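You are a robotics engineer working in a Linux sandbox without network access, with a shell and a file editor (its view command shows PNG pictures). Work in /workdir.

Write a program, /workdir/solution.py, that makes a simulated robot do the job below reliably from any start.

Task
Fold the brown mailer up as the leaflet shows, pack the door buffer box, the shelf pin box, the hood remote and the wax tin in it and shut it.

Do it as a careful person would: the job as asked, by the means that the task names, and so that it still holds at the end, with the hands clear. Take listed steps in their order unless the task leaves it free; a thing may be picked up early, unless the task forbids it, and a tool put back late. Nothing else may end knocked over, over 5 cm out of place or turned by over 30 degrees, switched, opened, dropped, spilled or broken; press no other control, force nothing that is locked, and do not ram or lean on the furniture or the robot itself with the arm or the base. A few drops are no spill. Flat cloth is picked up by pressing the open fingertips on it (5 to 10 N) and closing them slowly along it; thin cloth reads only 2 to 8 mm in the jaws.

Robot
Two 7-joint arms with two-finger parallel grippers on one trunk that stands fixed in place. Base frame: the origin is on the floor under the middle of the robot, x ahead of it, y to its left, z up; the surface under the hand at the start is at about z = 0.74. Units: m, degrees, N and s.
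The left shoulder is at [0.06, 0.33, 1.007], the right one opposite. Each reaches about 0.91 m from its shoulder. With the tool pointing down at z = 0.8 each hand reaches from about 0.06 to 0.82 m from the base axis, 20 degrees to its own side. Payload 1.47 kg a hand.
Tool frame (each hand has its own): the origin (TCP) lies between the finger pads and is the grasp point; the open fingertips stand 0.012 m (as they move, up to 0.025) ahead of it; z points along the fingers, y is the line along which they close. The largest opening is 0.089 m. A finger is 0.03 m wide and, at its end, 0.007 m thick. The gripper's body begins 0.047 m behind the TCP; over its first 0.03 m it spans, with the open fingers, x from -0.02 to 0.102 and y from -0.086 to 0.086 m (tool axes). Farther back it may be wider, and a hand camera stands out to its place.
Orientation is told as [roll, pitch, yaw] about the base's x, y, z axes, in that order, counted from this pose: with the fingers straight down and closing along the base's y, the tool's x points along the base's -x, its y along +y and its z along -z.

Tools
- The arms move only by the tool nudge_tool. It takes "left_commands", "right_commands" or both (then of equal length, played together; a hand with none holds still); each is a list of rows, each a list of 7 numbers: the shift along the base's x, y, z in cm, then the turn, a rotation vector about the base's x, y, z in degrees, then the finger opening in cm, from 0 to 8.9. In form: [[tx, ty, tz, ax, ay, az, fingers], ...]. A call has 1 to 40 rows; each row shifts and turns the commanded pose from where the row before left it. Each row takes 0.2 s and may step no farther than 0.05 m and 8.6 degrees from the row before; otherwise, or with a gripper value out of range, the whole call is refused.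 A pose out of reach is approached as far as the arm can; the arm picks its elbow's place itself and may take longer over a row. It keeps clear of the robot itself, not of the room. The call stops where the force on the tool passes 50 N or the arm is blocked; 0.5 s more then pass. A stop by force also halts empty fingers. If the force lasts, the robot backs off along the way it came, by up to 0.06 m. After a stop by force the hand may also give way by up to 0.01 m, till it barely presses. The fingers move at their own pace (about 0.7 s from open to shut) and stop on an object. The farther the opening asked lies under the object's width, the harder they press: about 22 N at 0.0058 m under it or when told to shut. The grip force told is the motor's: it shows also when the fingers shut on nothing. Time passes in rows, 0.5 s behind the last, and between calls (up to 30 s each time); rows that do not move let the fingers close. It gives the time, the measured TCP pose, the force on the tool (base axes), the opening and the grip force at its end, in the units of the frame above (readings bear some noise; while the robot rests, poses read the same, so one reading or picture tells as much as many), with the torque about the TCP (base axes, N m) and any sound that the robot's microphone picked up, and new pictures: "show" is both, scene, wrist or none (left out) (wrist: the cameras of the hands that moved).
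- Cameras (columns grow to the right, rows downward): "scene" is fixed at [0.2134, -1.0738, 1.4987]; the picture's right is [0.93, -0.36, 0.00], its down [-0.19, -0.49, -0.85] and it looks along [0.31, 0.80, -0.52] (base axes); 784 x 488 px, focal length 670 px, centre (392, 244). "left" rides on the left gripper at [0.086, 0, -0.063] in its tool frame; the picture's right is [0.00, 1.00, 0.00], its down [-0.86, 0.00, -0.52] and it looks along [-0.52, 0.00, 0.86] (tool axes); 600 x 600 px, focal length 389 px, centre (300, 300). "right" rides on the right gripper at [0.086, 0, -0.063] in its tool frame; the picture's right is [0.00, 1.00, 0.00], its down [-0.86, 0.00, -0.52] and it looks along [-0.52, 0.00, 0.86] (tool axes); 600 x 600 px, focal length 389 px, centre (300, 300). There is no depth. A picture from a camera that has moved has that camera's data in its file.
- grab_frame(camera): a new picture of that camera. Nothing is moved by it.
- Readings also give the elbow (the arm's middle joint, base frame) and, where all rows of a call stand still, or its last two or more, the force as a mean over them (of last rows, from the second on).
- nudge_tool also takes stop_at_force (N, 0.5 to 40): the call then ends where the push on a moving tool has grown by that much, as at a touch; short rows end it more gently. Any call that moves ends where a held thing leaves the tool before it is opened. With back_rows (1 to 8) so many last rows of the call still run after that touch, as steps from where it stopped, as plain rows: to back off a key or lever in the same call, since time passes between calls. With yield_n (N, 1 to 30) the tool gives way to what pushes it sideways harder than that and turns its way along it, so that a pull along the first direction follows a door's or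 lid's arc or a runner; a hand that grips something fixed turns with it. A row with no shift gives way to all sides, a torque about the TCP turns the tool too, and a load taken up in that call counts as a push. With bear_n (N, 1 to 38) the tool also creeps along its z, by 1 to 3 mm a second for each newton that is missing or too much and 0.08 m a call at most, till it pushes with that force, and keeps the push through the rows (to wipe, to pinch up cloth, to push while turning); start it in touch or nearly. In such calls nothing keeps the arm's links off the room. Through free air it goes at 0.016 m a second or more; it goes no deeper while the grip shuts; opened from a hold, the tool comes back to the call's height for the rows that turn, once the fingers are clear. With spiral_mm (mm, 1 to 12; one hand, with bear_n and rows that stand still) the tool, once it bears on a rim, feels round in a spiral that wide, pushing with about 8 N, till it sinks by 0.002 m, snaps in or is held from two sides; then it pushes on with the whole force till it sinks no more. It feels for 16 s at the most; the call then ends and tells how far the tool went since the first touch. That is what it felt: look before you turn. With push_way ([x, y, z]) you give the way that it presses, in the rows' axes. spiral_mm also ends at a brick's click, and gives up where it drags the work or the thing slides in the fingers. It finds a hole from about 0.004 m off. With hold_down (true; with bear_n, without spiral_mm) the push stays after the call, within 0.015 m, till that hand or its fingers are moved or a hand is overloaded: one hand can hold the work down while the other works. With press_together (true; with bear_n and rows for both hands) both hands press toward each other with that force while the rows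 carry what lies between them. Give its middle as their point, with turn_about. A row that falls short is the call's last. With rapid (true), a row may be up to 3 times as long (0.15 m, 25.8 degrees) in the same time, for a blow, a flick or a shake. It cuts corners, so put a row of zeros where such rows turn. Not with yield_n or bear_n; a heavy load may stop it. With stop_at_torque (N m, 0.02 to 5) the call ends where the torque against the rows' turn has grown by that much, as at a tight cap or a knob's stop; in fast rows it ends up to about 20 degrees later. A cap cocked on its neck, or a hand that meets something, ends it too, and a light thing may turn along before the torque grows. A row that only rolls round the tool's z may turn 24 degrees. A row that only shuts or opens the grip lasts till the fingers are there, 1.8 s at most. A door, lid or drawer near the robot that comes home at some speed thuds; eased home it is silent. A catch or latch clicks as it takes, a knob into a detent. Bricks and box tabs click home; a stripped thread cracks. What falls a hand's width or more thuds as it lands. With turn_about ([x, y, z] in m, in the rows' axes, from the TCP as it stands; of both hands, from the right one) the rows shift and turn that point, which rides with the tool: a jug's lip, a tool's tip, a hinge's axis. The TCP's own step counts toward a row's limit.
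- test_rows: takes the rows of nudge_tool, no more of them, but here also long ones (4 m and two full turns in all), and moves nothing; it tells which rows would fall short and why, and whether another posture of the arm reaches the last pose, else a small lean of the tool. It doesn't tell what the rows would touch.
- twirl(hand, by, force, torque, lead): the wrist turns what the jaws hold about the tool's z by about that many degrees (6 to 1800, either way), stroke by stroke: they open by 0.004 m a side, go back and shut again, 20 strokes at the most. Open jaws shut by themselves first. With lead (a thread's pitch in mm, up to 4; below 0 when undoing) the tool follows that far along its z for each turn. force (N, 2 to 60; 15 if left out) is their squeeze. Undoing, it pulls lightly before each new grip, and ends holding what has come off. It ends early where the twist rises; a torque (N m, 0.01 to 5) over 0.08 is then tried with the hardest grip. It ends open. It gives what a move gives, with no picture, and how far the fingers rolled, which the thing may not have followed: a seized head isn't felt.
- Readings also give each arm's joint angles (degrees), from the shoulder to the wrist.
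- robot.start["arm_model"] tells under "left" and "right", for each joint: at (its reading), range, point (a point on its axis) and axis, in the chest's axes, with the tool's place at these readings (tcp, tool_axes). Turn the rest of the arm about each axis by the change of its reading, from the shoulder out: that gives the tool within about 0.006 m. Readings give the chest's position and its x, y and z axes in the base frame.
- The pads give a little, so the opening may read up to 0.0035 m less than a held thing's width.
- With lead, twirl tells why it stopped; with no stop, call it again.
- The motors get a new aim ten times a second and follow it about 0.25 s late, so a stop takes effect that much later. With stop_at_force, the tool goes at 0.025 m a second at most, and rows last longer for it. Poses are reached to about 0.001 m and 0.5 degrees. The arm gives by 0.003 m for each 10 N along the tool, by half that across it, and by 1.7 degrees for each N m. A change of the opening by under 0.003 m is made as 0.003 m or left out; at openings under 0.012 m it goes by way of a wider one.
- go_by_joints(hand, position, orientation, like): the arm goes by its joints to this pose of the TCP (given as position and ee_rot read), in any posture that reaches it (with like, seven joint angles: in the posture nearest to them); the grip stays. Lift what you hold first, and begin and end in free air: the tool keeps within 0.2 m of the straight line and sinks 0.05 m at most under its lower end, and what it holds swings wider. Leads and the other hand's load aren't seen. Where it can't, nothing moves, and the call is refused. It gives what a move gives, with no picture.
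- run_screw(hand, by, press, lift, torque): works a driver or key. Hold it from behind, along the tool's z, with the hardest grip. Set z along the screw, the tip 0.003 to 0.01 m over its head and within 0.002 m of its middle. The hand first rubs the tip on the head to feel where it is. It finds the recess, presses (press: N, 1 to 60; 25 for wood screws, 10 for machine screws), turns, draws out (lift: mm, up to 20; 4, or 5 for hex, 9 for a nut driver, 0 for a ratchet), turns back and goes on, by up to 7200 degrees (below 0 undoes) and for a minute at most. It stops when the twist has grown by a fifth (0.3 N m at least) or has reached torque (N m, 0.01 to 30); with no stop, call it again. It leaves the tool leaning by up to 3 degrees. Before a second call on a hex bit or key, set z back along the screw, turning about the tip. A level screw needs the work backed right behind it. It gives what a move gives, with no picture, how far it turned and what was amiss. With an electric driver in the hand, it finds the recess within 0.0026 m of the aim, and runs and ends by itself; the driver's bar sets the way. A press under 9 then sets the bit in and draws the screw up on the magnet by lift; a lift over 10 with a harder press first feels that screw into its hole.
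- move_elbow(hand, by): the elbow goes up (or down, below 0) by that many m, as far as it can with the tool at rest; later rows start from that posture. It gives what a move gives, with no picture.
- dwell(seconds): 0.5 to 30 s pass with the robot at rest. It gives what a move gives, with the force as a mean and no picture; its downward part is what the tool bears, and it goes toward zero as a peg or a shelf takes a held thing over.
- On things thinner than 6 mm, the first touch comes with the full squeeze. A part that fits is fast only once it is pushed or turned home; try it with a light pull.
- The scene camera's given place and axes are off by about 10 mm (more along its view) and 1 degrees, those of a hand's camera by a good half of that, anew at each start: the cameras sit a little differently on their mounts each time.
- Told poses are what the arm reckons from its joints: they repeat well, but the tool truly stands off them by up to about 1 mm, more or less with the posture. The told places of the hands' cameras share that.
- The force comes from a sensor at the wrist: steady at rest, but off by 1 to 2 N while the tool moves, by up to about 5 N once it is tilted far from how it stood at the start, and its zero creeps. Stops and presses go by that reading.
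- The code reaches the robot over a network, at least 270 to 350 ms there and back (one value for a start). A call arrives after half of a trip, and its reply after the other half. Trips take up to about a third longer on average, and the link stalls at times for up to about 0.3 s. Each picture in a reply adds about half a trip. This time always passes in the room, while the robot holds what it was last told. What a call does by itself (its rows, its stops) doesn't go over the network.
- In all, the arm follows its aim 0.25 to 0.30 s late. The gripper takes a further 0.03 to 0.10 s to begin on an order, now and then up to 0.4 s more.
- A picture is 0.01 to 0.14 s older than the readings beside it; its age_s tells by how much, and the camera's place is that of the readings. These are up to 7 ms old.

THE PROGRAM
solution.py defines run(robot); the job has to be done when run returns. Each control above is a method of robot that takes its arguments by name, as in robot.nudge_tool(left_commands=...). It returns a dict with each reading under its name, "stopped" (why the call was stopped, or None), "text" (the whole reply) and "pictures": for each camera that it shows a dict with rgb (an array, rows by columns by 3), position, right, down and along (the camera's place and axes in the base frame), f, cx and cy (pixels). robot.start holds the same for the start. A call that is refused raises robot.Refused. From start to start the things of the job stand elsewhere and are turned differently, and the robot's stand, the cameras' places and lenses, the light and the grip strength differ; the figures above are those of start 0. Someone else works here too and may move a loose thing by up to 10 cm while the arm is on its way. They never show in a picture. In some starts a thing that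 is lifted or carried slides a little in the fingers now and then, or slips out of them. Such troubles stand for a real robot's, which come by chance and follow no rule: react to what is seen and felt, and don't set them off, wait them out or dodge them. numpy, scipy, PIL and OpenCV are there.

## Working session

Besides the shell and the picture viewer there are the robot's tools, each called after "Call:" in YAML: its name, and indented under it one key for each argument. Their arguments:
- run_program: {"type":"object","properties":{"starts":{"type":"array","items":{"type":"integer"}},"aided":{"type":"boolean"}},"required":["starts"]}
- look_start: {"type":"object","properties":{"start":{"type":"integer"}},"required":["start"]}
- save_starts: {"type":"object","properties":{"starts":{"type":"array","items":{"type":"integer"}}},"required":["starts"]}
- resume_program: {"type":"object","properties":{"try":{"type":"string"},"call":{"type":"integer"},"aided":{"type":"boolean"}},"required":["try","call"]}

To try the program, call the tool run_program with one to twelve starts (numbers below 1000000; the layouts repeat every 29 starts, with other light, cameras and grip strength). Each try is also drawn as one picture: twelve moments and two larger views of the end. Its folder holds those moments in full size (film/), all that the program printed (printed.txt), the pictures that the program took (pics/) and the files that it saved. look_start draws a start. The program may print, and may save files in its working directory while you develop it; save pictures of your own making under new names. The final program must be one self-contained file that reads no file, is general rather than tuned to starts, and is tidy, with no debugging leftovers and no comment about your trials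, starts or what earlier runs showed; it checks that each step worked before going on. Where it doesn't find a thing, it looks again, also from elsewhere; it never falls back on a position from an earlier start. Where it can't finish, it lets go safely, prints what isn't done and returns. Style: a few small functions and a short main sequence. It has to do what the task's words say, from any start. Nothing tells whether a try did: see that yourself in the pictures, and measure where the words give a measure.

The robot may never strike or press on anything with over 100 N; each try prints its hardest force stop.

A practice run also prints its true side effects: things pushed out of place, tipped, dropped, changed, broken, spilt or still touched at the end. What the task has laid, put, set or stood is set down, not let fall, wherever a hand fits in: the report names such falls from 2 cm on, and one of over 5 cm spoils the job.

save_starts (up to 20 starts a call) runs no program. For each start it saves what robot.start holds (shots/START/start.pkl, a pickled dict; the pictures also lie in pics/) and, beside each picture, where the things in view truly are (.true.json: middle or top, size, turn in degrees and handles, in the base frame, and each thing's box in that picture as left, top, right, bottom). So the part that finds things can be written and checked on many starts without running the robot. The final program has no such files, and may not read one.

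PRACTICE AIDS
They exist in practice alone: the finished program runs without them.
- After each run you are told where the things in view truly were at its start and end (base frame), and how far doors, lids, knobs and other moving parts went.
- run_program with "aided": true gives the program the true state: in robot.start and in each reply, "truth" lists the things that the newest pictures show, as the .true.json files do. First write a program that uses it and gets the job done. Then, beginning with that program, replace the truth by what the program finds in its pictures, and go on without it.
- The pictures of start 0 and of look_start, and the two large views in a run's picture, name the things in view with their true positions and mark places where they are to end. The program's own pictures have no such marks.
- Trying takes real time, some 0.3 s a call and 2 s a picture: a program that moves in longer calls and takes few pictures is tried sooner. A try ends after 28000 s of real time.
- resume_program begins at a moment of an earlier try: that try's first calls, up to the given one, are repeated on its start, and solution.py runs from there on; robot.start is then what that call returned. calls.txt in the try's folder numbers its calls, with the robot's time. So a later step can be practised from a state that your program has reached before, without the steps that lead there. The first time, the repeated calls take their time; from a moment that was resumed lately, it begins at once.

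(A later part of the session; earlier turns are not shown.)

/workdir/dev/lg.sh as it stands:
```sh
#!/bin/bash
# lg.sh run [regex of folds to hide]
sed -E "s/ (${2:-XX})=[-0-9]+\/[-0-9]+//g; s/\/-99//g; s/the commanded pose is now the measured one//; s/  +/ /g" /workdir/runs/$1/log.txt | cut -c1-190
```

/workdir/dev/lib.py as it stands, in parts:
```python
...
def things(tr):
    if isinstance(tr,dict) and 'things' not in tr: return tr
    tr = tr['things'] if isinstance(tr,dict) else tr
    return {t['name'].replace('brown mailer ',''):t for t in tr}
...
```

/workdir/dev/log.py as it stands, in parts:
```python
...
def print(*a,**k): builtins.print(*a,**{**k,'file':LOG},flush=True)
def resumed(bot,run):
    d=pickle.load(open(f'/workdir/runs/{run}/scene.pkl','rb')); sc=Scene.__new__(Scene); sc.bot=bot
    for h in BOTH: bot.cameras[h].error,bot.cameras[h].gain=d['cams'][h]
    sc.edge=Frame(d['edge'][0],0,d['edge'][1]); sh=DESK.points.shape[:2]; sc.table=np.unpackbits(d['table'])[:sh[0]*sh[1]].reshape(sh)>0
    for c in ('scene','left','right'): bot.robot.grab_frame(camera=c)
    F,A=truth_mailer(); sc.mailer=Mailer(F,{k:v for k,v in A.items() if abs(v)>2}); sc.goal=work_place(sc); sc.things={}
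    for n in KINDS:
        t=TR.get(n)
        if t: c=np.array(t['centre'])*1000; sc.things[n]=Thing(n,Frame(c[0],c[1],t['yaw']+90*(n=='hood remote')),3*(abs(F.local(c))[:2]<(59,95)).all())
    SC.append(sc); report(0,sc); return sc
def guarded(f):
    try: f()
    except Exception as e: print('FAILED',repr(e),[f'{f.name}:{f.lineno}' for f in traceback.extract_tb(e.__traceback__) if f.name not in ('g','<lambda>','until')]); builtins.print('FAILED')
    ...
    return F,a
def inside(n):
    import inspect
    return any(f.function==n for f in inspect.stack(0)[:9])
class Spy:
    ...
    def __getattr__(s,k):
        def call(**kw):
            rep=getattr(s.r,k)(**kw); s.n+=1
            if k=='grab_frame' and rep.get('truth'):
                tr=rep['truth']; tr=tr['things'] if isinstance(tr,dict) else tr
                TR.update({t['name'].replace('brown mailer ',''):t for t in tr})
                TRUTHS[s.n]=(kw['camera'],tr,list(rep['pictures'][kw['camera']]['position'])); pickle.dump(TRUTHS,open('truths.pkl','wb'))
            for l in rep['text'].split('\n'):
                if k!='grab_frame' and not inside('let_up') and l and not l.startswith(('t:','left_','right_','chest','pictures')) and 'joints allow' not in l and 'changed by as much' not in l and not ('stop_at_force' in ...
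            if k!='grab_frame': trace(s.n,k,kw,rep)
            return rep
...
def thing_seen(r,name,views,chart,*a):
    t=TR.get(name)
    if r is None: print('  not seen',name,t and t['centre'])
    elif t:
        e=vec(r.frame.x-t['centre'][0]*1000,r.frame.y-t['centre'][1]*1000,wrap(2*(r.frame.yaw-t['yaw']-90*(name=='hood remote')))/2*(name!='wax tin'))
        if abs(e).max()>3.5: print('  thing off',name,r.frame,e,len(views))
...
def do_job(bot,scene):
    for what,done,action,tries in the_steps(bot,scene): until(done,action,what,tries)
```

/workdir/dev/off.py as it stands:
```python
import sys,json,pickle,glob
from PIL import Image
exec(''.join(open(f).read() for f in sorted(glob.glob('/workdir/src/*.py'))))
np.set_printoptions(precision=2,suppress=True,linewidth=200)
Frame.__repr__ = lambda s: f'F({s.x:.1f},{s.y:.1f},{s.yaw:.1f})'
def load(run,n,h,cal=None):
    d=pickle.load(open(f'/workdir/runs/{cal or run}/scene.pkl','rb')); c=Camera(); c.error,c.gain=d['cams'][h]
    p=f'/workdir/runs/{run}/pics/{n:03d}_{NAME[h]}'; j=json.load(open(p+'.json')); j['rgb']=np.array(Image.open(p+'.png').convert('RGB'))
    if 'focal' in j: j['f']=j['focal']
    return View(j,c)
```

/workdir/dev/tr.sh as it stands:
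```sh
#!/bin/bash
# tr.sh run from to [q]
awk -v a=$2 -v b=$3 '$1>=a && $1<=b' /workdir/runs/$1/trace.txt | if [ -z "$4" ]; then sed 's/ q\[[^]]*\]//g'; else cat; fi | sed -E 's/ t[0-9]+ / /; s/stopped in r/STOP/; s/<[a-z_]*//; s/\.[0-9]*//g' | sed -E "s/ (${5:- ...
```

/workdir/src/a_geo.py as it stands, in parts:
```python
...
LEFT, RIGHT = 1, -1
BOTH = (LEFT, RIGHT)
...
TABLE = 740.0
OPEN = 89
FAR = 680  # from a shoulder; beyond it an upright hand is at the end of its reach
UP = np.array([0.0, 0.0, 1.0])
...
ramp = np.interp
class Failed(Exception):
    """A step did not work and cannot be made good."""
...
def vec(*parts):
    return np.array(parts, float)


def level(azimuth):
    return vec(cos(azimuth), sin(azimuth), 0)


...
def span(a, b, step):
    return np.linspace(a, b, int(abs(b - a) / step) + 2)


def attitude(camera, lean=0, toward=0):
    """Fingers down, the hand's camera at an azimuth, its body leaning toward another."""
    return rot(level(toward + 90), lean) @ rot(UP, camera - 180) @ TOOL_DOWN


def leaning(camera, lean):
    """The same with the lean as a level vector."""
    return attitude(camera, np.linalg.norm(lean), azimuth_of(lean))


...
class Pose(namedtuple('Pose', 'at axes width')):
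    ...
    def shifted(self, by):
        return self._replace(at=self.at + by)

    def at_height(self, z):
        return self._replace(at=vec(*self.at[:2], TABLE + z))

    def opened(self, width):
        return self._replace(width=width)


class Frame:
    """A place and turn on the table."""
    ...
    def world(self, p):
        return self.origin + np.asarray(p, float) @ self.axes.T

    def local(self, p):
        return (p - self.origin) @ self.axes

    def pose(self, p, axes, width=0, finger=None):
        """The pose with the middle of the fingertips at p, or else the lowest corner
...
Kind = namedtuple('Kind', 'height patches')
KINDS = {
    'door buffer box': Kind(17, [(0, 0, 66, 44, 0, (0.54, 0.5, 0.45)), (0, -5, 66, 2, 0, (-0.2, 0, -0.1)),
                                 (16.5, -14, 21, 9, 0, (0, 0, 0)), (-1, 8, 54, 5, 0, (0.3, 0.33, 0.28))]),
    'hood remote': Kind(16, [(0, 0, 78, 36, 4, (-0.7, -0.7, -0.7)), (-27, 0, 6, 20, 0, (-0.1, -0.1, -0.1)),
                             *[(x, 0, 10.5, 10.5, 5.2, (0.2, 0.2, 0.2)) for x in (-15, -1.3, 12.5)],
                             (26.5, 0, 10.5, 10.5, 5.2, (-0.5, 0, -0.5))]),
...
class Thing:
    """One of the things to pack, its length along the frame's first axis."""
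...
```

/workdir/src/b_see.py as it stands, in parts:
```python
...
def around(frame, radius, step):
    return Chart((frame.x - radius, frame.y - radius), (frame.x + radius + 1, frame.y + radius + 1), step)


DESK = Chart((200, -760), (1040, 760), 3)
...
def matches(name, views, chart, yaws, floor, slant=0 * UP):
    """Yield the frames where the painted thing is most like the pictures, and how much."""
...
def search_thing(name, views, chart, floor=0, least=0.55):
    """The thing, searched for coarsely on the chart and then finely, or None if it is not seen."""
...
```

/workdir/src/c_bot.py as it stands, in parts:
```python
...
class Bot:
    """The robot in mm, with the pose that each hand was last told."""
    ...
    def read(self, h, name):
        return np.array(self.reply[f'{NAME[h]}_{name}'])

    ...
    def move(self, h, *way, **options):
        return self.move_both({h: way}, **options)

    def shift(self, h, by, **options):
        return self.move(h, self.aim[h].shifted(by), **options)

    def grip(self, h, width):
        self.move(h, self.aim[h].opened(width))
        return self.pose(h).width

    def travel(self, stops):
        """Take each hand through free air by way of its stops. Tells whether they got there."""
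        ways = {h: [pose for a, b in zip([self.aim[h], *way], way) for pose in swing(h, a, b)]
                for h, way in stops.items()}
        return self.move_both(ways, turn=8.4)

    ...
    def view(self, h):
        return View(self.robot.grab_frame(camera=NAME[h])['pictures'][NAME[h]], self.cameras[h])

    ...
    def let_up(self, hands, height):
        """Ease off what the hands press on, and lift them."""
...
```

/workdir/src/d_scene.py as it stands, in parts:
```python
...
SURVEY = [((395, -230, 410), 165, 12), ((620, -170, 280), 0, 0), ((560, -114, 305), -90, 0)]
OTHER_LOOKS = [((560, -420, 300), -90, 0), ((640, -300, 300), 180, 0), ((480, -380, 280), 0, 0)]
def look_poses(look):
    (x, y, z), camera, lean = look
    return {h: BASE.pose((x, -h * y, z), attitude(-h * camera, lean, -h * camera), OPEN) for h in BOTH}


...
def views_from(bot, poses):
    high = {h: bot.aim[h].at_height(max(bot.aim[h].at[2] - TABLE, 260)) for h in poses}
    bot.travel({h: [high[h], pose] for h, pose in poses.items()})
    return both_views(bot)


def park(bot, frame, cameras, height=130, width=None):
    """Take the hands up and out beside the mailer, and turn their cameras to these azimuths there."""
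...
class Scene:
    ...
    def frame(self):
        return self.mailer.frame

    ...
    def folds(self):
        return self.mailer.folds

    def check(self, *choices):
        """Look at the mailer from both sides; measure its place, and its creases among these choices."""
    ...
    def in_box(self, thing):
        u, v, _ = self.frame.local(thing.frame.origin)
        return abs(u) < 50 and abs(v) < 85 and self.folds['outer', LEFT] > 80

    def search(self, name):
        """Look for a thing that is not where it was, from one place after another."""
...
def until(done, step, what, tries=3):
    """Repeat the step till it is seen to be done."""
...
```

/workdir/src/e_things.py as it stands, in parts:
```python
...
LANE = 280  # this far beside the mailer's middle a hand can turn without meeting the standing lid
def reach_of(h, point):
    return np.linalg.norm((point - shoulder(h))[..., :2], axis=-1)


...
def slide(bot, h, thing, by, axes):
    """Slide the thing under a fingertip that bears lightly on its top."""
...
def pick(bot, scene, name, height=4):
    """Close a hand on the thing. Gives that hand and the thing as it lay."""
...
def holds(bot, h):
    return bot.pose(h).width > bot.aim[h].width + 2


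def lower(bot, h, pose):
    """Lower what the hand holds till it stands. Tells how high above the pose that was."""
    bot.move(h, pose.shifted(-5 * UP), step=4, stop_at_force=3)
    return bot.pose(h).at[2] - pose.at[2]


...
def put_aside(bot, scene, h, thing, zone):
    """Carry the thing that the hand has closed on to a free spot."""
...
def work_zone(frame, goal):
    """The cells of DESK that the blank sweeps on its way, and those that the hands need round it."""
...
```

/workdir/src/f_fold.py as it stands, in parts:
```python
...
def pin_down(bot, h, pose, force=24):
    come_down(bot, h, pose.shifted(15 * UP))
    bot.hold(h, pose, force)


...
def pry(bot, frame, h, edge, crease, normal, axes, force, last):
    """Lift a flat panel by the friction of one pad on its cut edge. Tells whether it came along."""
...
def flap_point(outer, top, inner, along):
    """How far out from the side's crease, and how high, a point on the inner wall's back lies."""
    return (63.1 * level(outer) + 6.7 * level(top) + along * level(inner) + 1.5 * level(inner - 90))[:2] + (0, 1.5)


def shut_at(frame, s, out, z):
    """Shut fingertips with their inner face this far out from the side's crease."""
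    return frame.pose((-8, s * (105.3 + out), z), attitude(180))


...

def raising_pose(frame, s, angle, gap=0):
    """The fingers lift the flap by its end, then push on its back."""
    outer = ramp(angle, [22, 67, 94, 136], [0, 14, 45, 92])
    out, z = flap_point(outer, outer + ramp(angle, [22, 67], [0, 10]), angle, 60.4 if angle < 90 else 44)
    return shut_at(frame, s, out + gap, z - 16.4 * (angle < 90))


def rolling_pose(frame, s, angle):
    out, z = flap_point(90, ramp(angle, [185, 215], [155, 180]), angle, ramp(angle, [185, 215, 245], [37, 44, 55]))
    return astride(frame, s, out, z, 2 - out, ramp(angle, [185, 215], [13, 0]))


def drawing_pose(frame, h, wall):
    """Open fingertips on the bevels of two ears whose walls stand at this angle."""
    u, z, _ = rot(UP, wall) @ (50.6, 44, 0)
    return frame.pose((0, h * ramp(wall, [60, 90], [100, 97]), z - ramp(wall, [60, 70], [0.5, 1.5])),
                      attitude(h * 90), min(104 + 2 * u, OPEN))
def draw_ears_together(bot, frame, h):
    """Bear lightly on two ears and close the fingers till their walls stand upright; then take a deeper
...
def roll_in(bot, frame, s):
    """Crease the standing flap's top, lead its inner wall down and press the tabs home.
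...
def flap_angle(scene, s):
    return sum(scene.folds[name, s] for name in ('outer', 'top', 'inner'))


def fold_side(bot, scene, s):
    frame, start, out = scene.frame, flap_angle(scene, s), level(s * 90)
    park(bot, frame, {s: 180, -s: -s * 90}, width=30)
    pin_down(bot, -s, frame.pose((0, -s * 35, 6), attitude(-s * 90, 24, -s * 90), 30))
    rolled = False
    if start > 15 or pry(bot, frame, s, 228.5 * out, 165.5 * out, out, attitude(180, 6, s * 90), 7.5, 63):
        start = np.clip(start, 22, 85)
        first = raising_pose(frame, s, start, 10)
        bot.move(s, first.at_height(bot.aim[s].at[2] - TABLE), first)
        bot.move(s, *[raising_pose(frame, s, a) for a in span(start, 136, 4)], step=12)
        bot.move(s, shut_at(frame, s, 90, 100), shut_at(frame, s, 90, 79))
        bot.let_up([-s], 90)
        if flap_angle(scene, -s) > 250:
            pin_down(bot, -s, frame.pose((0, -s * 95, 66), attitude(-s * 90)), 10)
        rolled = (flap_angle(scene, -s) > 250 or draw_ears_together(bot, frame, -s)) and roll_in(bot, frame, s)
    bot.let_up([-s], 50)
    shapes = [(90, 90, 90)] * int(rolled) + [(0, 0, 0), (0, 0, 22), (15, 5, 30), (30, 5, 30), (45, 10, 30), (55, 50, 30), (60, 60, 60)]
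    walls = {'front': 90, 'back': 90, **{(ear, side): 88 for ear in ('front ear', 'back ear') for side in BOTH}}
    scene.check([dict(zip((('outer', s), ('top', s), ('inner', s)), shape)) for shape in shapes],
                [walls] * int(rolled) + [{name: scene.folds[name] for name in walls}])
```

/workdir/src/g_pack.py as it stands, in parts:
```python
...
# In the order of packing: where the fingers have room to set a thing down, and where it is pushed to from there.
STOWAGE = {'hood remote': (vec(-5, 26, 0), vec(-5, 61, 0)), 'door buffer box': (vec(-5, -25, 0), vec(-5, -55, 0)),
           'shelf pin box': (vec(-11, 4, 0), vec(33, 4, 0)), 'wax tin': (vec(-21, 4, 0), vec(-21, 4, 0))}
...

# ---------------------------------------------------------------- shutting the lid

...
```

```bash
cd /workdir; ls runs/061_start126/pics/*.png | sed 's/.*\///' | tr '\n' ' ' | tail -c 400; sed -n 150,225p src/a_geo.py; cat dev/mont.py
```

```text
right.png 356_right.png 372_right.png 375_left.png 376_right.png 378_left.png 380_left.png 395_left.png 397_left.png 398_right.png 413_right.png 415_left.png 416_right.png 418_left.png 420_left.png 432_left.png 434_left.png 435_right.png 438_left.png 439_right.png 442_left.png 443_right.png 446_left.png 447_right.png 449_left.png 450_right.png 454_left.png 455_right.png 458_left.png 459_right.png     wing = [(125, 86.5), (132, 104), (144, 120), (159, 133), (178, 141), (212, 141), (230, 86.5)]
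    for s in BOTH:
        for name, parent, outline in (
                ('front ear', 'front', [(-u, v) for u, v in ear]), ('back ear', 'back', ear),
                ('wing', 'lid', wing),
                ('outer', 'floor', [(-60, 98.3), (60, 98.3), (60, 161.4), (-60, 161.4)]),
                ('top', ('outer', s), [(-57, 161.4), (57, 161.4), (57, 168.1), (-57, 168.1)]),
                ('inner', ('top', s), [(-56.5, 168.1), (56.5, 168.1), (53.5, 230), (-53.5, 230)])):
            panels[name, s] = (parent, (0, s * outline[0][1]), (0, s), [(u, s * v) for u, v in outline])
    return panels


PANELS = mailer_panels()
MIDDLE = vec(55, 0, 0)  # of the flat blank


class Slab:
    """An upright prism, with points along the rims of its two faces."""

    def __init__(self, outline, height):
        outline = np.array(outline, float)
        if cv2.contourArea(outline.astype('f4'), oriented=True) < 0:
            outline = outline[::-1]
        self.corners = np.array([[[*p, z] for p in outline] for z in (0, height)])
        points, outward = [], []
        for a, b in zip(outline, np.roll(outline, -1, 0)):
            count = max(int(np.linalg.norm(b - a) / 4), 1)
            for k in (np.arange(count) + 0.5) / count:
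                points += [[*(a + (b - a) * k), z] for z in (0, height)]
                outward += 2 * [vec(b[1] - a[1], a[0] - b[0], 0) / np.linalg.norm(b - a)]
        self.points, self.outward = np.array(points), np.array(outward)
        self.faces = np.outer(np.sign(self.points[:, 2] - height / 2), UP)


class Mailer:
    """The mailer's place and the angles of its creases."""
    slabs = {name: Slab(panel[3], 3) for name, panel in PANELS.items()}

    def __init__(self, frame, folds=()):
        self.frame, self.folds = frame, {**dict.fromkeys(PANELS, 0.0), **dict(folds)}

    def parts(self):
        """(slab, axes, origin) of each panel in the base frame."""
        placed = {None: (self.frame.axes, self.frame.origin)}
        for name, (parent, crease, away, _) in PANELS.items():
            axes, origin = placed[parent]
            crease, fold = vec(*crease, 1.5), rot((away[1], -away[0], 0), self.folds[name])
            placed[name] = axes @ fold, origin + axes @ (crease - fold @ crease)
        return [(self.slabs[name], *placed[name]) for name in PANELS]


# A thing's top is painted in patches: (x, y, length, width, corner radius, log of its colour over the table's).
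Kind = namedtuple('Kind', 'height patches')
KINDS = {
    'door buffer box': Kind(17, [(0, 0, 66, 44, 0, (0.54, 0.5, 0.45)), (0, -5, 66, 2, 0, (-0.2, 0, -0.1)),
                                 (16.5, -14, 21, 9, 0, (0, 0, 0)), (-1, 8, 54, 5, 0, (0.3, 0.33, 0.28))]),
    'hood remote': Kind(16, [(0, 0, 78, 36, 4, (-0.7, -0.7, -0.7)), (-27, 0, 6, 20, 0, (-0.1, -0.1, -0.1)),
                             *[(x, 0, 10.5, 10.5, 5.2, (0.2, 0.2, 0.2)) for x in (-15, -1.3, 12.5)],
                             (26.5, 0, 10.5, 10.5, 5.2, (-0.5, 0, -0.5))]),
    'shelf pin box': Kind(18, [(0, 0, 62, 40, 0, (-0.5, -0.2, 0.17)), (0, -5, 62, 2, 0, (0.3, 0.3, 0.35)),
                               (16, -13, 22, 11, 0, (0.25, 0.22, 0.22)), (0, 7.5, 50, 6, 0, (0.1, 0.15, 0.3))]),
    'wax tin': Kind(18, [(0, 0, 48, 48, 24, (0.2, -0.46, -0.6))]),
}


class Thing:
    """One of the things to pack, its length along the frame's first axis."""

    def __init__(self, name, frame, floor=0):
        self.name, self.frame, self.floor = name, frame, floor
        self.length, self.width = KINDS[name].patches[0][2:4]
        self.round = self.length == self.width

    def parts(self):
        corners = [(1, 1), (-1, 1), (-1, -1), (1, -1)] * vec(self.length, self.width) / 2
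        return [(Slab(corners, KINDS[self.name].height), self.frame.axes, self.frame.origin)]
import sys
from PIL import Image, ImageDraw
# mont.py out ncols scale files...
out,n,k=sys.argv[1],int(sys.argv[2]),float(sys.argv[3]); fs=sys.argv[4:]
ims=[Image.open(f).convert('RGB') for f in fs]
ims=[im.resize((int(im.width*k),int(im.height*k)),Image.LANCZOS) for im in ims]
W=max(i.width for i in ims);H=max(i.height for i in ims)
M=Image.new('RGB',(W*n,H*((len(ims)+n-1)//n)))
for i,im in enumerate(ims):
    ImageDraw.Draw(im).text((3,3),fs[i].split('/')[-1][:-4],fill=(255,255,0)); M.paste(im,((i%n)*W,(i//n)*H))
M.save(out)
```

```bash
cd /workdir; python3 dev/mont.py /tmp/m.png 2 0.7 runs/061_start126/pics/{413_right,432_left}.png
```

```text
(no output)
```

View /tmp/m.png

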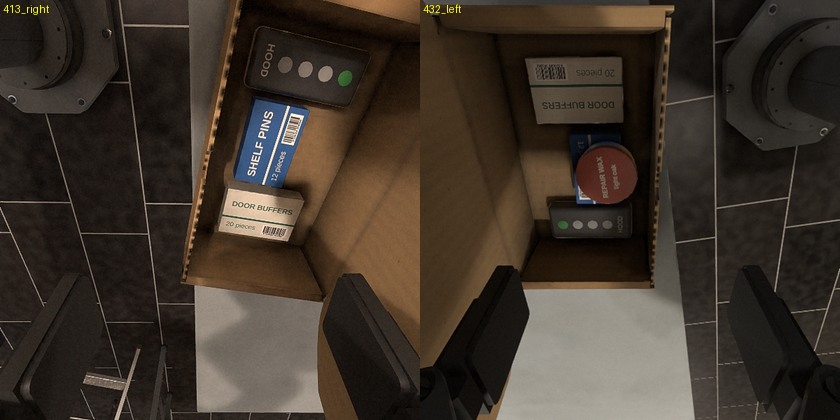

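```bash
cd /workdir; sed -n 1,135p src/a_geo.py | grep -n "def \|^[A-Z_]* =" | head -50; ls shots | wc -l; cat > /tmp/t.py <<'E'
exec(open('/workdir/dev/off.py').read())
v=load('061_start126',432,LEFT)
F=Frame(561.2,-104.9,-9.6)
for floor in (3,20):
    for rough,s in matches('wax tin',[v],around(F,120,3),[0],floor):
        sight=v.place-rough.origin
        f=next(matches('wax tin',[v],around(rough,64,1),[0],floor,sight*(1,1,0)*18/sight[2]))
        print(floor,F.local(rough.origin)[:2],round(s,2),F.local(f[0].origin)[:2],round(f[1],2))
seen=set()
for d in sorted(glob.glob('/workdir/shots/*'),key=lambda s:int(s.split('/')[-1])):
    n=int(d.split('/')[-1])
    if n%29 in seen: continue
    seen.add(n%29); T={}
    for f in glob.glob(d+'/pics/*.true.json'):
        j=json.load(open(f)); j=j['things'] if isinstance(j,dict) else j
        T.update({t['name']:t for t in j})
    P={k:Thing(k,Frame(T[k]['centre'][0]*1000,T[k]['centre'][1]*1000,T[k]['yaw']+90*(k=='hood remote'))) for k in KINDS if k in T}
    o=[]
    for a,b in (('shelf pin box','wax tin'),('door buffer box','hood remote')):
        if a in P and b in P: o.append(P[a].frame.local(P[b].frame.origin)[:2].round())
    print(n%29,*o,[k for k in T if k not in KINDS and 'mailer' not in k][:3] if n==0 else '',end=' | ')
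E
python3 /tmp/t.py
```

```text
16:BOTH = (LEFT, RIGHT)
17:NAME = {LEFT: 'left', RIGHT: 'right'}
18:TABLE = 740.0
19:OPEN = 89
20:FAR = 680  # from a shoulder; beyond it an upright hand is at the end of its reach
21:UP = np.array([0.0, 0.0, 1.0])
22:TOOL_DOWN = np.diag([-1.0, 1.0, -1.0])
32:def sin(a):
36:def cos(a):
40:def wrap(a, low=-180):
44:def vec(*parts):
48:def level(azimuth):
52:def azimuth_of(d):
56:def rot(axis, angle):
61:def turn_of(matrix):
65:def span(a, b, step):
69:def attitude(camera, lean=0, toward=0):
74:def leaning(camera, lean):
79:def lean_of(axes):
84:def roll_of(h, axes):
90:def tip_length(width):
98:    def shifted(self, by):
101:    def at_height(self, z):
104:    def opened(self, width):
111:    def __init__(self, x, y, yaw):
115:    def world(self, p):
118:    def local(self, p):
121:    def pose(self, p, axes, width=0, finger=None):
131:BASE = Frame(0, 0, 0)
29
3 [-20.25  11.79] 0.46 [-20.92  15.73] 0.45
3 [34.5  11.92] 0.34 [-18.78  15.08] 0.32
3 [86.11 84.54] 0.3 [83.32 83.06] 0.25
3 [  9.01 -53.24] 0.29 [-20.4    6.69] 0.37
20 [-22.21   5.37] 0.58 [-21.39   6.52] 0.44
20 [76.78 67.75] 0.32 [74.8  67.42] 0.25
20 [29.58  5.  ] 0.31 [-25.33   5.86] 0.29
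20 [-79.32 -34.71] 0.31 [-21.39   6.52] 0.43
0 [-108. -193.] [-88.  55.] [] | 1 [ 92. -93.] [-234.   57.]  | 2 [ -67. -187.] [ 72. 178.]  | 3 [-125.  -57.] [ 238. -124.]  | 4 [245. 148.] [-139.   89.]  | 5 [-69. 112.] [-135.  -70.]  | 6 [145. 126.] [164. -28.]  | 7 [125.  56.] [ 97. 219.]  | 8 [213. 165.] [-60. 145.]  | 9 [-46. 201.] [ 25. 159.]  | 10 [ -0. 126.] [188. 102.]  | 11 [-360.  -55.] [ 72. 120.]  | 12 [ 69. 108.] [ -56. -209.]  | 13 [ 72. 135.] [  83. -125.]  | 14 [137.  98.] [204. -58.]  | 15 [ -6. 130.] [90. 88.]  | 16 [100. 171.] [-155.   23.]  | 17 [-212.  168.] [-217.    3.]  | 18 [-290.   50.] [ 195. -381.]  | 19 [-68.  73.] [183. 217.]  | 20 [ -71. -137.] [177.  93.]  | 21 [  -1. -163.] [-45. 132.]  | 22 [  47. -136.] [-114.   37.]  | 23 [ 133. -103.] [-256.   66.]  | 24 [ 74. 341.] [59. 76.]  | 25 [ 105. -306.] [-169.  121.]  | 26 [-126.  128.] [-160.  118.]  | 27 [117. 122.] [141.   6.]  | 28 [140. -30.] [-162. -299.]  | 
```

```bash
cd /workdir; python3 - <<'E'
import re
def sub(f,a,b,n=1):
    s=open(f).read(); assert s.count(a)>=1,(f,a); open(f,'w').write(s.replace(a,b) if n==0 else s.replace(a,b,n))
def between(f,a,b,new):
    s=open(f).read(); i=s.index(a); j=s.index(b,i) if b else len(s); open(f,'w').write(s[:i]+new+s[j:])
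sub('src/a_geo.py','''Kind(18, [(0, 0, 62, 40, 0, (-0.5, -0.2, 0.17)), (0, -5, 62, 2, 0, (0.3, 0.3, 0.35)),
                               (16, -13, 22, 11, 0, (0.25, 0.22, 0.22)), (0, 7.5, 50, 6, 0, (0.1, 0.15, 0.3))]),''',
'''Kind(18, [(0, 0, 40, 62, 0, (-0.5, -0.2, 0.17)), (-5, 0, 2, 62, 0, (0.3, 0.3, 0.35)),
                               (-13, -16, 11, 22, 0, (0.25, 0.22, 0.22)), (7.5, 0, 6, 50, 0, (0.1, 0.15, 0.3))]),''')
sub('src/a_geo.py','''"""One of the things to pack, its length along the frame's first axis."""''',
 '''"""One of the things to pack. Its length lies along the frame's first axis; it is taken across its width."""''')
between('src/f_fold.py','def raising_pose','def rolling_pose','''def raising_pose(frame, s, angle, gap=0):
    """The flat side of the shut fingers lifts the flap by its end, then their tips push on its back."""
    outer, axes = ramp(angle, [22, 67, 94, 136], [0, 14, 45, 92]), attitude(s * 90, 20, s * 90)
    out, z = flap_point(outer, outer + ramp(angle, [22, 67], [0, 10]), angle, 60.4 if angle < 70 else 45)
    tip = (13, 0, ramp(angle, [20, 50], [9, 15.4])) if angle < 70 else (15, 0, 0)
    return frame.pose(vec(-8, s * (98.3 + out + gap), z) + axes @ tip, axes)


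def raise_flap(bot, frame, s):
    first = raising_pose(frame, s, 20, 14)
    bot.move(s, bot.aim[s].shifted(frame.axes @ (0, s * 50, 15)).opened(0), first.shifted(60 * UP), first)
    bot.move(s, *[raising_pose(frame, s, a) for a in span(20, 136, 4)], step=12)
    bot.move(s, raising_pose(frame, s, 136, 135), shut_at(frame, s, 105, 100), shut_at(frame, s, 90, 79))


''')
between('src/f_fold.py','def fold_side',None,'''def fold_side(bot, scene, s):
    """The other hand holds the floor and then the other ears; or, once it is there, the other side wall."""
    frame, out, second, rolled = scene.frame, level(s * 90), flap_angle(scene, -s) > 250, False
    park(bot, frame, {s: 180, -s: -s * 90}, width=30)
    pin_down(bot, -s, frame.pose((-6, -s * 95, 66), attitude(-s * 90)) if second
             else frame.pose((0, -s * 35, 6), attitude(-s * 90, 24, -s * 90), 30))
    if flap_angle(scene, s) > 15 or pry(bot, frame, s, 228.5 * out, 165.5 * out, out, attitude(180, 6, s * 90), 7.5, 63):
        raise_flap(bot, frame, s)
        if not second:
            bot.let_up([-s], 90)
        rolled = (second or draw_ears_together(bot, frame, -s)) and roll_in(bot, frame, s)
    bot.let_up([-s], 50)
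    shapes = [(90, 90, 90)] * int(rolled) + [(0, 0, 0), (0, 0, 22), (15, 5, 30), (30, 5, 30), (45, 10, 30), (55, 50, 30), (60, 60, 60)]
    walls = {'front': 90, 'back': 90, **{(ear, side): 88 for ear in ('front ear', 'back ear') for side in BOTH}}
    scene.check([dict(zip((('outer', s), ('top', s), ('inner', s)), shape)) for shape in shapes],
                [walls] * int(rolled) + [{name: scene.folds[name] for name in walls}])
''')
between('src/g_pack.py','STOWAGE =','# ---------------------------------------------------------------- shutting','''STOWAGE = {'hood remote': (vec(-5, 26, 0), vec(-5, 71, 0)), 'door buffer box': (vec(-5, -25, 0), vec(-5, -67, 0)),
           'shelf pin box': (vec(4, 4, 0), vec(36, 4, 0)), 'wax tin': (vec(-21, 4, 0), vec(-21, 4, 0))}


def inside(u, v=0):
    """The hand's attitude with its fingertips at this place in the box: leaning clear of the lid and the walls."""
    return leaning(180, [ramp(u, [-5, 4, 35], [0, -5, -18]), ramp(v, [-70, -45, 45, 70], [14, 0, 0, -14])])


def push_home(bot, frame, h, thing):
    """Push the thing along the box's floor with the fingertips, from where it was set down to its place."""
    def behind(at, gap):
        reach, width = (thing.length / 2 + 15, 20) if way[0] else (thing.width / 2 + 12, 0)
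        return frame.pose(at - way * (reach + gap) + 8 * UP, inside(spot[0]), width)

    spot, place = STOWAGE[thing.name]
    way = np.sign(place - spot)
    if way.any():
        bot.move(h, behind(spot, 6).shifted(28 * UP))
        if bot.move(h, behind(spot, 6), step=10, stop_at_force=8):
            bot.move(h, behind(place, 0), behind(place, 8), step=8, stop_at_force=8)


def find_packed(bot, scene, h, name, floor):
    """Take the hand up and see where the thing is: at this height in the box, if that is known, or on the table."""
    frame, aim, views = scene.frame, bot.aim[h], []
    bot.move(h, aim.shifted(frame.axes @ (-5, 0, 45)), aim.shifted(frame.axes @ (-15, 0, 0)).at_height(190))
    if abs(frame.local(aim.at)[1]) < LANE - 30:
        bot.travel({h: [frame.pose((-38, h * 6, 150), attitude(-h * 90), OPEN)]})
        views.append(bot.view(h))
        scene.check()
        for height in [floor] if floor else [3, 20]:
            thing = search_thing(name, views, around(scene.frame, 120, 3), height, 0.35 if floor else 0.42)
            if thing and scene.in_box(thing):
                scene.things[name] = thing
                return
    scene.search(name)


def set_in(bot, frame, h, goal):
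    """Carry what the hand holds round the lid and over the wall, and lower it to the goal; where that fails,
    stand it on the table again. Tells at what height in the box it stands, or 0."""
    lifted, high = bot.aim[h].shifted(32 * UP), goal.at[2] - TABLE + 76
    beside = [lifted._replace(at=frame.world((u, h * LANE, lifted.at[2] - TABLE)), axes=axes)
              for u, axes in ((frame.local(lifted.at)[0], lifted.axes), (-10, goal.axes))]
    over = [beside[1].at_height(high), goal.shifted(frame.axes @ (-10, 0, 76)), goal.at_height(high)]
    if bot.move(h, lifted) and bot.travel({h: beside}) and bot.move(h, *over) and holds(bot, h):
        height = lower(bot, h, goal)
        if height < 22:
            return 3 if height < 12 else 20
    if holds(bot, h):
        bot.move(h, bot.aim[h].at_height(high), over[0], beside[1])
        lower(bot, h, beside[1].shifted(-32 * UP))
    return 0


def carry_in(bot, scene, name):
    frame, (spot, place) = scene.frame, STOWAGE[name]
    height = 3 if spot[1] != place[1] else 6
    h, thing = pick(bot, scene, name, height)
    if reach_of(h, thing.frame.origin) > FAR:
        return put_aside(bot, scene, h, thing, work_zone(frame, frame))
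    goal = frame.pose(spot + (height + 3) * UP, inside(spot[0]), thing.width)
    floor = set_in(bot, frame, h, goal.opened(bot.aim[h].width))
    bot.grip(h, thing.width + 5)
    if floor == 3:
        bot.shift(h, 30 * UP)
        push_home(bot, frame, h, thing)
    find_packed(bot, scene, h, name, floor)


def put_right(bot, scene, name):
    """Bring a thing that lies at the wrong place in the box to its own."""
    frame, thing = scene.frame, scene.things[name]
    park(bot, frame, {RIGHT: 180}, 160, 0)
    slide(bot, RIGHT, thing, frame.world(STOWAGE[name][0]) - thing.frame.origin,
          frame.axes @ inside(*frame.local(thing.frame.origin)[:2]))
    push_home(bot, frame, RIGHT, thing)
    find_packed(bot, scene, RIGHT, name, 3)


def pack(bot, scene, name):
    until(lambda: scene.things[name].floor, partial(carry_in, bot, scene, name), f'packing the {name}', 6)
    spot, place = STOWAGE[name]
    for _ in range(2):
        thing = scene.things[name]
        if thing.floor == 3 and (place - scene.frame.local(thing.frame.origin)) @ np.sign(place - spot) > 7:
            put_right(bot, scene, name)


''')
sub('dev/log.py',"90*(n=='hood remote')","90*(n in('hood remote','shelf pin box'))")
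sub('dev/log.py',"90*(name=='hood remote')","90*(name in('hood remote','shelf pin box'))")
sub('dev/log.py',"def inside(n):","def within(n):"); sub('dev/log.py',"not inside(","not within(",0)
E
sed -n 65,135p src/a_geo.py; cat dev/x.py; cat dev/mk2.sh
```

```text
def span(a, b, step):
    return np.linspace(a, b, int(abs(b - a) / step) + 2)


def attitude(camera, lean=0, toward=0):
    """Fingers down, the hand's camera at an azimuth, its body leaning toward another."""
    return rot(level(toward + 90), lean) @ rot(UP, camera - 180) @ TOOL_DOWN


def leaning(camera, lean):
    """The same with the lean as a level vector."""
    return attitude(camera, np.linalg.norm(lean), azimuth_of(lean))


def lean_of(axes):
    """The lean of an attitude as a level vector."""
    return level(azimuth_of(-axes[:, 2])) * np.degrees(np.arccos(min(-axes[2, 2], 1)))


def roll_of(h, axes):
    """The camera's azimuth, mirrored for the left hand, in the range that the wrist can pass through."""
    upright = leaning(180, lean_of(axes)).T @ axes
    return wrap(-h * (180 - azimuth_of(upright[:, 0])), -145)


def tip_length(width):
    """How far the fingertips stand ahead of the TCP at this opening."""
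    return np.sqrt(55 ** 2 - (width / 2 - 9) ** 2) - 29.9


class Pose(namedtuple('Pose', 'at axes width')):
    """A hand's TCP and axes in the base frame, and its opening."""

    def shifted(self, by):
        return self._replace(at=self.at + by)

    def at_height(self, z):
        return self._replace(at=vec(*self.at[:2], TABLE + z))

    def opened(self, width):
        return self._replace(width=width)


class Frame:
    """A place and turn on the table."""

    def __init__(self, x, y, yaw):
        self.x, self.y, self.yaw = x, y, yaw
        self.origin, self.axes = vec(x, y, TABLE), rot(UP, yaw)

    def world(self, p):
        return self.origin + np.asarray(p, float) @ self.axes.T

    def local(self, p):
        return (p - self.origin) @ self.axes

    def pose(self, p, axes, width=0, finger=None):
        """The pose with the middle of the fingertips at p, or else the lowest corner
        of the pad that lies in the direction `finger`."""
        tip = vec(0, 0, tip_length(width))
        if finger is not None:
            tip[0] = -15 * np.clip(axes[2, 0] / 0.15, -1, 1)
            tip[1] = width / 2 * np.sign(axes[:, 1] @ finger)
        return Pose(self.world(p - axes @ tip), self.axes @ axes, width)


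BASE = Frame(0, 0, 0)


# ---------------------------------------------------------------- the things

def run(robot):
    bot=Bot(Spy(robot))
    def f():
        scene=boxed(resumed(bot,'056_start29')); scene.check()
        do_job(bot,scene); builtins.print('DONE')
    guarded(f)
#!/bin/bash
cd /workdir; cat src/*.py "$@" > solution.py; python3 -c "import ast;ast.parse(open('solution.py').read())"
```

```bash
cd /workdir; cat > dev/ed.py <<'E'
def sub(f,a,b,n=1):
    s=open(f).read(); assert s.count(a)>=1,(f,a); open(f,'w').write(s.replace(a,b) if n==0 else s.replace(a,b,n))
def between(f,a,b,new):
    s=open(f).read(); i=s.index(a); j=s.index(b,i) if b else len(s); open(f,'w').write(s[:i]+new+s[j:])
E
python3 - <<'E'
exec(open('dev/ed.py').read())
between('src/g_pack.py','def find_packed','def set_in','''def find_packed(bot, scene, h, name, floor):
    """Take the hand up and see where the thing is: at this height in the box, if it was set down there."""
    frame, aim, likely = scene.frame, bot.aim[h], None
    bot.move(h, aim.shifted(frame.axes @ (-5, 0, 45)), aim.shifted(frame.axes @ (-15, 0, 0)).at_height(190))
    if abs(frame.local(aim.at)[1]) < LANE - 30:
        bot.travel({h: [frame.pose((-38, h * 6, 150), attitude(-h * 90), OPEN)]})
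        view = bot.view(h)
        scene.check()
        thing = search_thing(name, [view], around(scene.frame, 120, 3), floor or 3, 0.35)
        likely = thing if thing and scene.in_box(thing) else None
    if likely and floor:
        scene.things[name] = likely
    else:
        scene.search(name, likely)


''')
between('src/d_scene.py','    def search(','def distance_from','''    def search(self, name, likely=None):
        """Look for a thing from one place after another; a faint match counts only if there is no other."""
        for look in SURVEY[::-1] + OTHER_LOOKS:
            thing = search_thing(name, views_from(self.bot, look_poses(look)), DESK)
            if thing:
                likely = Thing(name, thing.frame, 3 * self.in_box(thing))
                break
        if likely is None:
            raise Failed(f'the {name} was not found')
        self.things[name] = likely
        self.check()


''')
E
cat > dev/x.py <<'E'
def run(robot):
    bot=Bot(Spy(robot))
    def f():
        scene=resumed(bot,'061_start95'); scene.folds.update({'front':90,'back':90,**{(n,RIGHT):89 for n in ('front ear','back ear','outer','top','inner')}}); scene.check()
        do_job(bot,scene); builtins.print('DONE')
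    guarded(f)
E
dev/mk2.sh dev/log.py dev/x.py
```

```text
(no output)
```

Call:
resume_program:
  try: "061_start95"
  call: 230
  aided: true

```text
start 95: the program ran to its end; ended at 861 s after 132 calls; force stops 0; side effects: none; picture: runs/062_start95/film.png
truly, at the start (base frame, m): brown mailer middle [0.51, 0.035, 0.741], turned -99.0 degrees; door buffer box middle [0.775, -0.165, 0.748], turned 95.0 degrees; brown mailer inside top [0.514, 0.034, 0.743], turned -99.0 degrees; shelf pin box middle [0.487, 0.358, 0.749], turned -75.0 degrees; hood remote middle [0.636, -0.237, 0.748], turned 44.0 degrees; wax tin middle [0.701, 0.195, 0.749], turned -161.0 degrees; brown mailer right inner wall middle [0.479, -0.162, 0.741], turned to 0.0 degrees (shut 90.0, open 0.0); brown mailer right wall top middle [0.485, -0.128, 0.741], turned to 0.0 degrees (shut 90.0, open 0.0); brown mailer right outer wall middle [0.49, -0.093, 0.741], turned to -0.0 degrees (shut 90.0, open 0.0); brown mailer right front ear middle [0.403, -0.071, 0.741], turned to -0.0 degrees (shut 90.0, open 0.0); brown mailer left front ear middle [0.441, 0.169, 0.741], turned to -0.0 degrees (shut 90.0, open 0.0); brown mailer left wall top middle [0.536, 0.198, 0.741], turned to 0.0 degrees (shut 90.0, open 0.0); brown mailer left inner wall middle [0.541, 0.232, 0.741], turned to 0.0 degrees (shut 90.0, open 0.0); brown mailer left outer wall middle [0.53, 0.163, 0.741], turned to -0.0 degrees (shut 90.0, open 0.0); brown mailer right back ear middle [0.58, -0.098, 0.741], turned to 0.0 degrees (shut 90.0, open 0.0); brown mailer front wall middle [0.421, 0.049, 0.741], turned to 0.0 degrees (shut 90.0, open 0.0)
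truly, at the end (base frame, m): brown mailer middle [0.486, 0.031, 0.741], turned -91.0 degrees; door buffer box middle [0.577, -0.306, 0.748], turned 94.0 degrees; brown mailer inside top [0.49, 0.031, 0.743], turned -91.0 degrees; shelf pin box middle [0.488, 0.422, 0.749], turned -75.0 degrees; hood remote middle [0.636, -0.237, 0.748], turned 44.0 degrees; wax tin middle [0.7, 0.232, 0.749], turned -161.0 degrees; brown mailer right lid wing middle [0.545, -0.08, 0.863], turned to 1.3 degrees (shut 90.0, open 0.0); brown mailer left lid wing middle [0.549, 0.14, 0.863], turned to 0.0 degrees (shut 90.0, open 0.0); brown mailer right wall top middle [0.484, -0.064, 0.804], turned to 91.7 degrees (shut 90.0, open 0.0); brown mailer left inner wall middle [0.489, 0.228, 0.753], turned to 21.2 degrees (shut 90.0, open 0.0); brown mailer tuck flap middle [0.548, 0.03, 0.947], turned to -0.0 degrees (shut 90.0, open 0.0); brown mailer left wall top middle [0.488, 0.196, 0.742], turned to -0.6 degrees (shut 90.0, open 0.0); brown mailer right outer wall middle [0.484, -0.068, 0.773], turned to 89.6 degrees (shut 90.0, open 0.0); brown mailer left back ear middle [0.523, 0.135, 0.773], turned to 68.0 degrees (shut 90.0, open 0.0); brown mailer right back ear middle [0.518, -0.065, 0.773], turned to 89.5 degrees (shut 90.0, open 0.0); brown mailer left front ear middle [0.453, 0.137, 0.771], turned to 66.9 degrees (shut 90.0, open 0.0)
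truly, parts that move: brown mailer right inner wall turns from 90 (shut) to 0 (open) degrees: 0 at the start, 0 to 109.9 on the way, 87.6 at the end; brown mailer right wall top turns from 90 (shut) to 0 (open) degrees: 0 at the start, -0.8 to 92.3 on the way, 91.7 at the end; brown mailer right outer wall turns from 90 (shut) to 0 (open) degrees: -0 at the start, -0 to 92.4 on the way, 89.6 at the end; brown mailer right front ear turns from 90 (shut) to 0 (open) degrees: -0 at the start, -1.3 to 138 on the way, 89.5 at the end; brown mailer left front ear turns from 90 (shut) to 0 (open) degrees: -0 at the start, -1.3 to 138.5 on the way, 66.9 at the end; brown mailer left wall top turns from 90 (shut) to 0 (open) degrees: 0 at the start, -0.6 to 14.6 on the way, -0.6 at the end; brown mailer left inner wall turns from 90 (shut) to 0 (open) degrees: 0 at the start, 0 to 50.2 on the way, 21.2 at the end; brown mailer left outer wall turns from 90 (shut) to 0 (open) degrees: -0 at the start, -0 to 0.1 on the way, 0.1 at the end
FAILED
```

```bash
cd /workdir; dev/lg.sh 062_start95 'f|b|feR|beR|oR|toR|iR'; dev/tr.sh 062_start95 9 36 q 'f|b|feR|beR|oR|toR|iR|l' | sed 's/|r.*T/T/' | cut -c1-150
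```

```text
#3 F(486.0,35.0,-1.0) 0.00 err[0. 0. 0.] feL=76/76 beL=75/75
#6 F(486.4,35.2,-1.0) 0.93 err[ 0.4 0.2 -0. ] feL=80/76 beL=75/75
== 6 fold_side 1 t=543
 >28 left hand out of reach, approached as far as the arm can: row 10 (row 10: joint 2, 7 at its end (1 is at the shoulder); short by 0.004 m and 7.0 degre
 SHORT 28 left [ 4. -15.7 65.4] [ 5. 9.3 40.8] [-0.5 -0.2 -0.1] [ 106. -116. -71. 132. -92. 108. -176.]
 >29 left hand out of reach, approached as far as the arm can: row 1 (row 1: joint 2, 7 at its end (1 is at the shoulder); short by 0.009 m and 6.0 degrees
 SHORT 29 left [ 6.9 155. -25. ] [ 5.3 9.3 40.8] [-0.4 -0.2 0.1] [ 106. -116. -71. 132. -92. 108. -175.]
 >30 left hand out of reach, approached as far as the arm can: row 1 (row 1: joint 2, 7 at its end (1 is at the shoulder); short by 0.004 m and 6.0 degrees
 SHORT 30 left [ 4.6 44. -7.1] [-11.7 -8.2 -47.6] [-0.5 -0.3 0.2] [ 106. -116. -71. 132. -92. 108. -175.]
 roll_in False
#49 F(486.1,33.1,-0.9) 0.95 err[0.1 0.1 0.1] feL=79/62 beL=75/72 iL=20/21
== 49 fold_side 1 t=640
 >55 left hand out of reach, approached as far as the arm can: row 10 (row 10: joint 7 at its end (1 is at the shoulder); short by 0.004 m and 5.0 degrees)
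 SHORT 55 left [-2.9 23.3 87.1] [ 7.7 7.6 43.5] [-0.3 -0.2 0.5] [ 99. -105. -71. 133. -85. 104. -175.]
 >56 left hand out of reach, approached as far as the arm can: row 1 (row 1: joint 2, 7 at its end (1 is at the shoulder); short by 0.01 m and 5.0 degrees)
 SHORT 56 left [ -0.4 193.5 -4.1] [ 7.7 7.6 43. ] [-0.4 -0.6 0.3] [ 104. -116. -66. 133. -91. 113. -176.]
 >57 left hand out of reach, approached as far as the arm can: row 1 (row 1: joint 2, 7 at its end (1 is at the shoulder); short by 0.007 m and 6.0 degrees
 SHORT 57 left [-2.7 82.5 13.8] [ -8.2 -7.8 -46. ] [-0.3 -0.3 0.6] [ 104. -116. -66. 133. -91. 113. -175.]
 roll_in False
#77 F(485.7,32.6,-1.1) 0.97 err[-0.3 -0.4 -0.1] feL=80 beL=75/72 iL=21/21
== 77 fold_side 1 t=713
 >83 left hand out of reach, approached as far as the arm can: row 10 (row 10: joint 2, 7 at its end (1 is at the shoulder); short by 0.004 m and 6.0 degre
 SHORT 83 left [-3. 23.9 87.7] [ 7.6 7.5 43.1] [-0.4 -0.2 0. ] [ 104. -116. -66. 133. -91. 114. -176.]
 >84 left hand out of reach, approached as far as the arm can: row 1 (row 1: joint 2, 7 at its end (1 is at the shoulder); short by 0.011 m and 5.0 degrees
 SHORT 84 left [ -0.5 193.4 -2.8] [ 7.8 7.5 43.1] [-0.2 -0.2 0.2] [ 104. -116. -66. 133. -91. 114. -175.]
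 >85 left hand out of reach, approached as far as the arm can: row 1 (row 1: joint 2, 7 at its end (1 is at the shoulder); short by 0.007 m and 6.0 degrees
 SHORT 85 left [-2.4 83.2 15.3] [ -8.2 -7.9 -45.8] [-0.1 0. 0.1] [ 104. -116. -66. 133. -91. 114. -175.]
 roll_in False
#105 F(485.6,31.4,-0.8) 0.95 err[-0.4 -0.6 0.2] feL=79/65 beL=75/72 iL=20/21
== 105 fold_side 1 t=788
 >111 left hand out of reach, approached as far as the arm can: row 10 (row 10: joint 7 at its end (1 is at the shoulder); short by 0.004 m and 5.0 degrees)
 SHORT 111 left [-3.1 24. 86.5] [ 7.5 7.8 43.3] [-0.5 0.1 0.8] [ 98. -103. -72. 133. -84. 101. -175.]
 >112 left hand out of reach, approached as far as the arm can: row 1 (row 1: joint 2, 7 at its end (1 is at the shoulder); short by 0.01 m and 5.0 degrees)
 SHORT 112 left [ -1.6 192.7 -4.4] [ 7.5 7.8 42.8] [ 0.1 -0.3 0.3] [ 103. -116. -67. 133. -90. 113. -175.]
 >113 left hand out of reach, approached as far as the arm can: row 1 (row 1: joint 2, 7 at its end (1 is at the shoulder); short by 0.007 m and 6.0 degrees
 SHORT 113 left [-3.6 81.8 13.5] [ -8.5 -7.8 -46.6] [-0.1 -0.1 0.2] [ 104. -115. -67. 133. -90. 113. -175.]
 roll_in False
#132 F(485.3,30.5,-0.8) 0.95 err[-0.7 -0.5 0.2] feL=79/67 beL=74/68 iL=20/21
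FAILED Failed('rolling the left wall in did not work') ['guarded:1561', 'f:1661', 'do_job:1656']
9 touch |R [-6 -94 71] F[0 0 -0] w0 q[25 16 8 120 -3 44 126] T[-0 -0] 0
10 touch STOP |R [-5 -94 65] F[0 0 0] w0 q[25 16 8 120 -3 44 126] T[-0 -0] 0
11 bear |R [-5 -93 65] F[1 1 23] w0 q[25 16 8 122 -4 41 127] T[0 0] 0
12 come_down |L [-0 204 29] F[-0 -0 0] w60 q[115 -42 -106 132 -51 47 -136] T[0 0] -0 feL=76
13 touch |L [0 205 10] F[0 -0 -0] w60 q[118 -44 -110 132 -54 45 -135] T[0 0] -0 beL=75
14 touch STOP |L [-0 205 4] F[-0 0 -0] w60 q[119 -44 -111 132 -55 44 -134] T[0 0] -0 beL=75
15 pry |L [0 205 3] F[-2 0 4] w60 q[119 -44 -111 132 -55 44 -134] T[0 0] -0 beL=75
16 pry |L [1 199 3] F[-1 4 4] w61 q[120 -44 -111 131 -55 44 -133] T[0 0] -0 beL=75
17 pry |L [1 198 3] F[-0 10 3] w62 q[121 -44 -112 131 -56 44 -133] T[0 0] -0 beL=75
18 pry |L [1 196 8] F[-0 9 0] w62 q[120 -44 -110 131 -55 45 -133] T[0 -2] 0 beL=75
19 pry |L [1 195 16] F[-0 8 1] w61 q[119 -44 -109 131 -54 46 -134] T[0 -2] 0 iL=6 toL=6 beL=75
20 pry |L [1 193 23] F[-1 8 2] w62 q[119 -43 -107 131 -53 47 -134] T[0 -2] 0 iL=9 toL=9 beL=75
21 pry |L [1 191 29] F[-1 8 2] w62 q[118 -43 -106 131 -52 47 -134] T[0 -2] 0 iL=12 toL=12 beL=75
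22 pry |L [1 187 36] F[-1 8 2] w62 q[118 -42 -105 131 -51 48 -134] T[0 -2] 0 iL=16 toL=15 beL=75
23 pry |L [1 183 42] F[-1 7 3] w61 q[118 -42 -104 131 -50 49 -134] T[0 -2] 0 iL=24 toL=15 beL=75
24 pry |L [1 177 48] F[-2 7 5] w61 q[118 -42 -103 130 -49 50 -134] T[0 -2] 0 iL=31 toL=14 beL=75
25 pry |L [1 172 53] F[-2 5 4] w61 q[118 -42 -102 130 -49 50 -133] T[0 -2] 0 iL=39 toL=13 beL=75
26 pry |L [1 164 58] F[-2 5 6] w61 q[119 -42 -101 130 -48 51 -132] T[0 -2] 0 iL=50 toL=11 beL=75
27 pry |L [1 173 65] F[-0 -0 0] w60 q[116 -42 -99 130 -47 51 -134] T[0 -2] 0 iL=21
28 raise_flap |L [-2 235 72] F[-0 -0 -0] w0 q[106 -116 -71 132 -92 108 -176] T[0 -2] 0 iL=21
29 raise_flap |L [-2 235 72] F[-0 -0 0] w0 q[106 -116 -71 132 -92 108 -175] T[0 -2] 0 iL=21
30 raise_flap |L [-2 233 72] F[-0 -0 0] w0 q[106 -116 -71 132 -92 108 -175] T[0 -2] 0 iL=21
31 roll_in |L [-8 87 67] F[-0 -0 0] w0 q[134 -87 -81 121 -83 97 -106] T[0 -2] 0 feL=76 beL=75
32 roll_in |L [-12 87 56] F[-0 -0 0] w0 q[134 -88 -82 122 -84 96 -106] T[0 -2] 0 feL=76 beL=75
33 roll_in |L [-8 88 66] F[-0 0 -0] w0 q[134 -88 -81 121 -83 97 -106] T[0 -2] 0 feL=76 beL=75
34 roll_in |L [-8 83 16] F[-0 -0 -0] w34 q[134 -91 -87 121 -89 94 -106] T[0 -2] 0 feL=85 beL=74
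35 roll_in |L [-7 93 15] F[0 -2 0] w3 q[132 -91 -87 122 -89 93 -106] T[0 -2] 0 feL=90 beL=74
36 grip |L [-7 93 15] F[0 -2 0] w3 q[132 -91 -87 122 -89 93 -106] T[0 -2] 0 feL=90 beL=74
```

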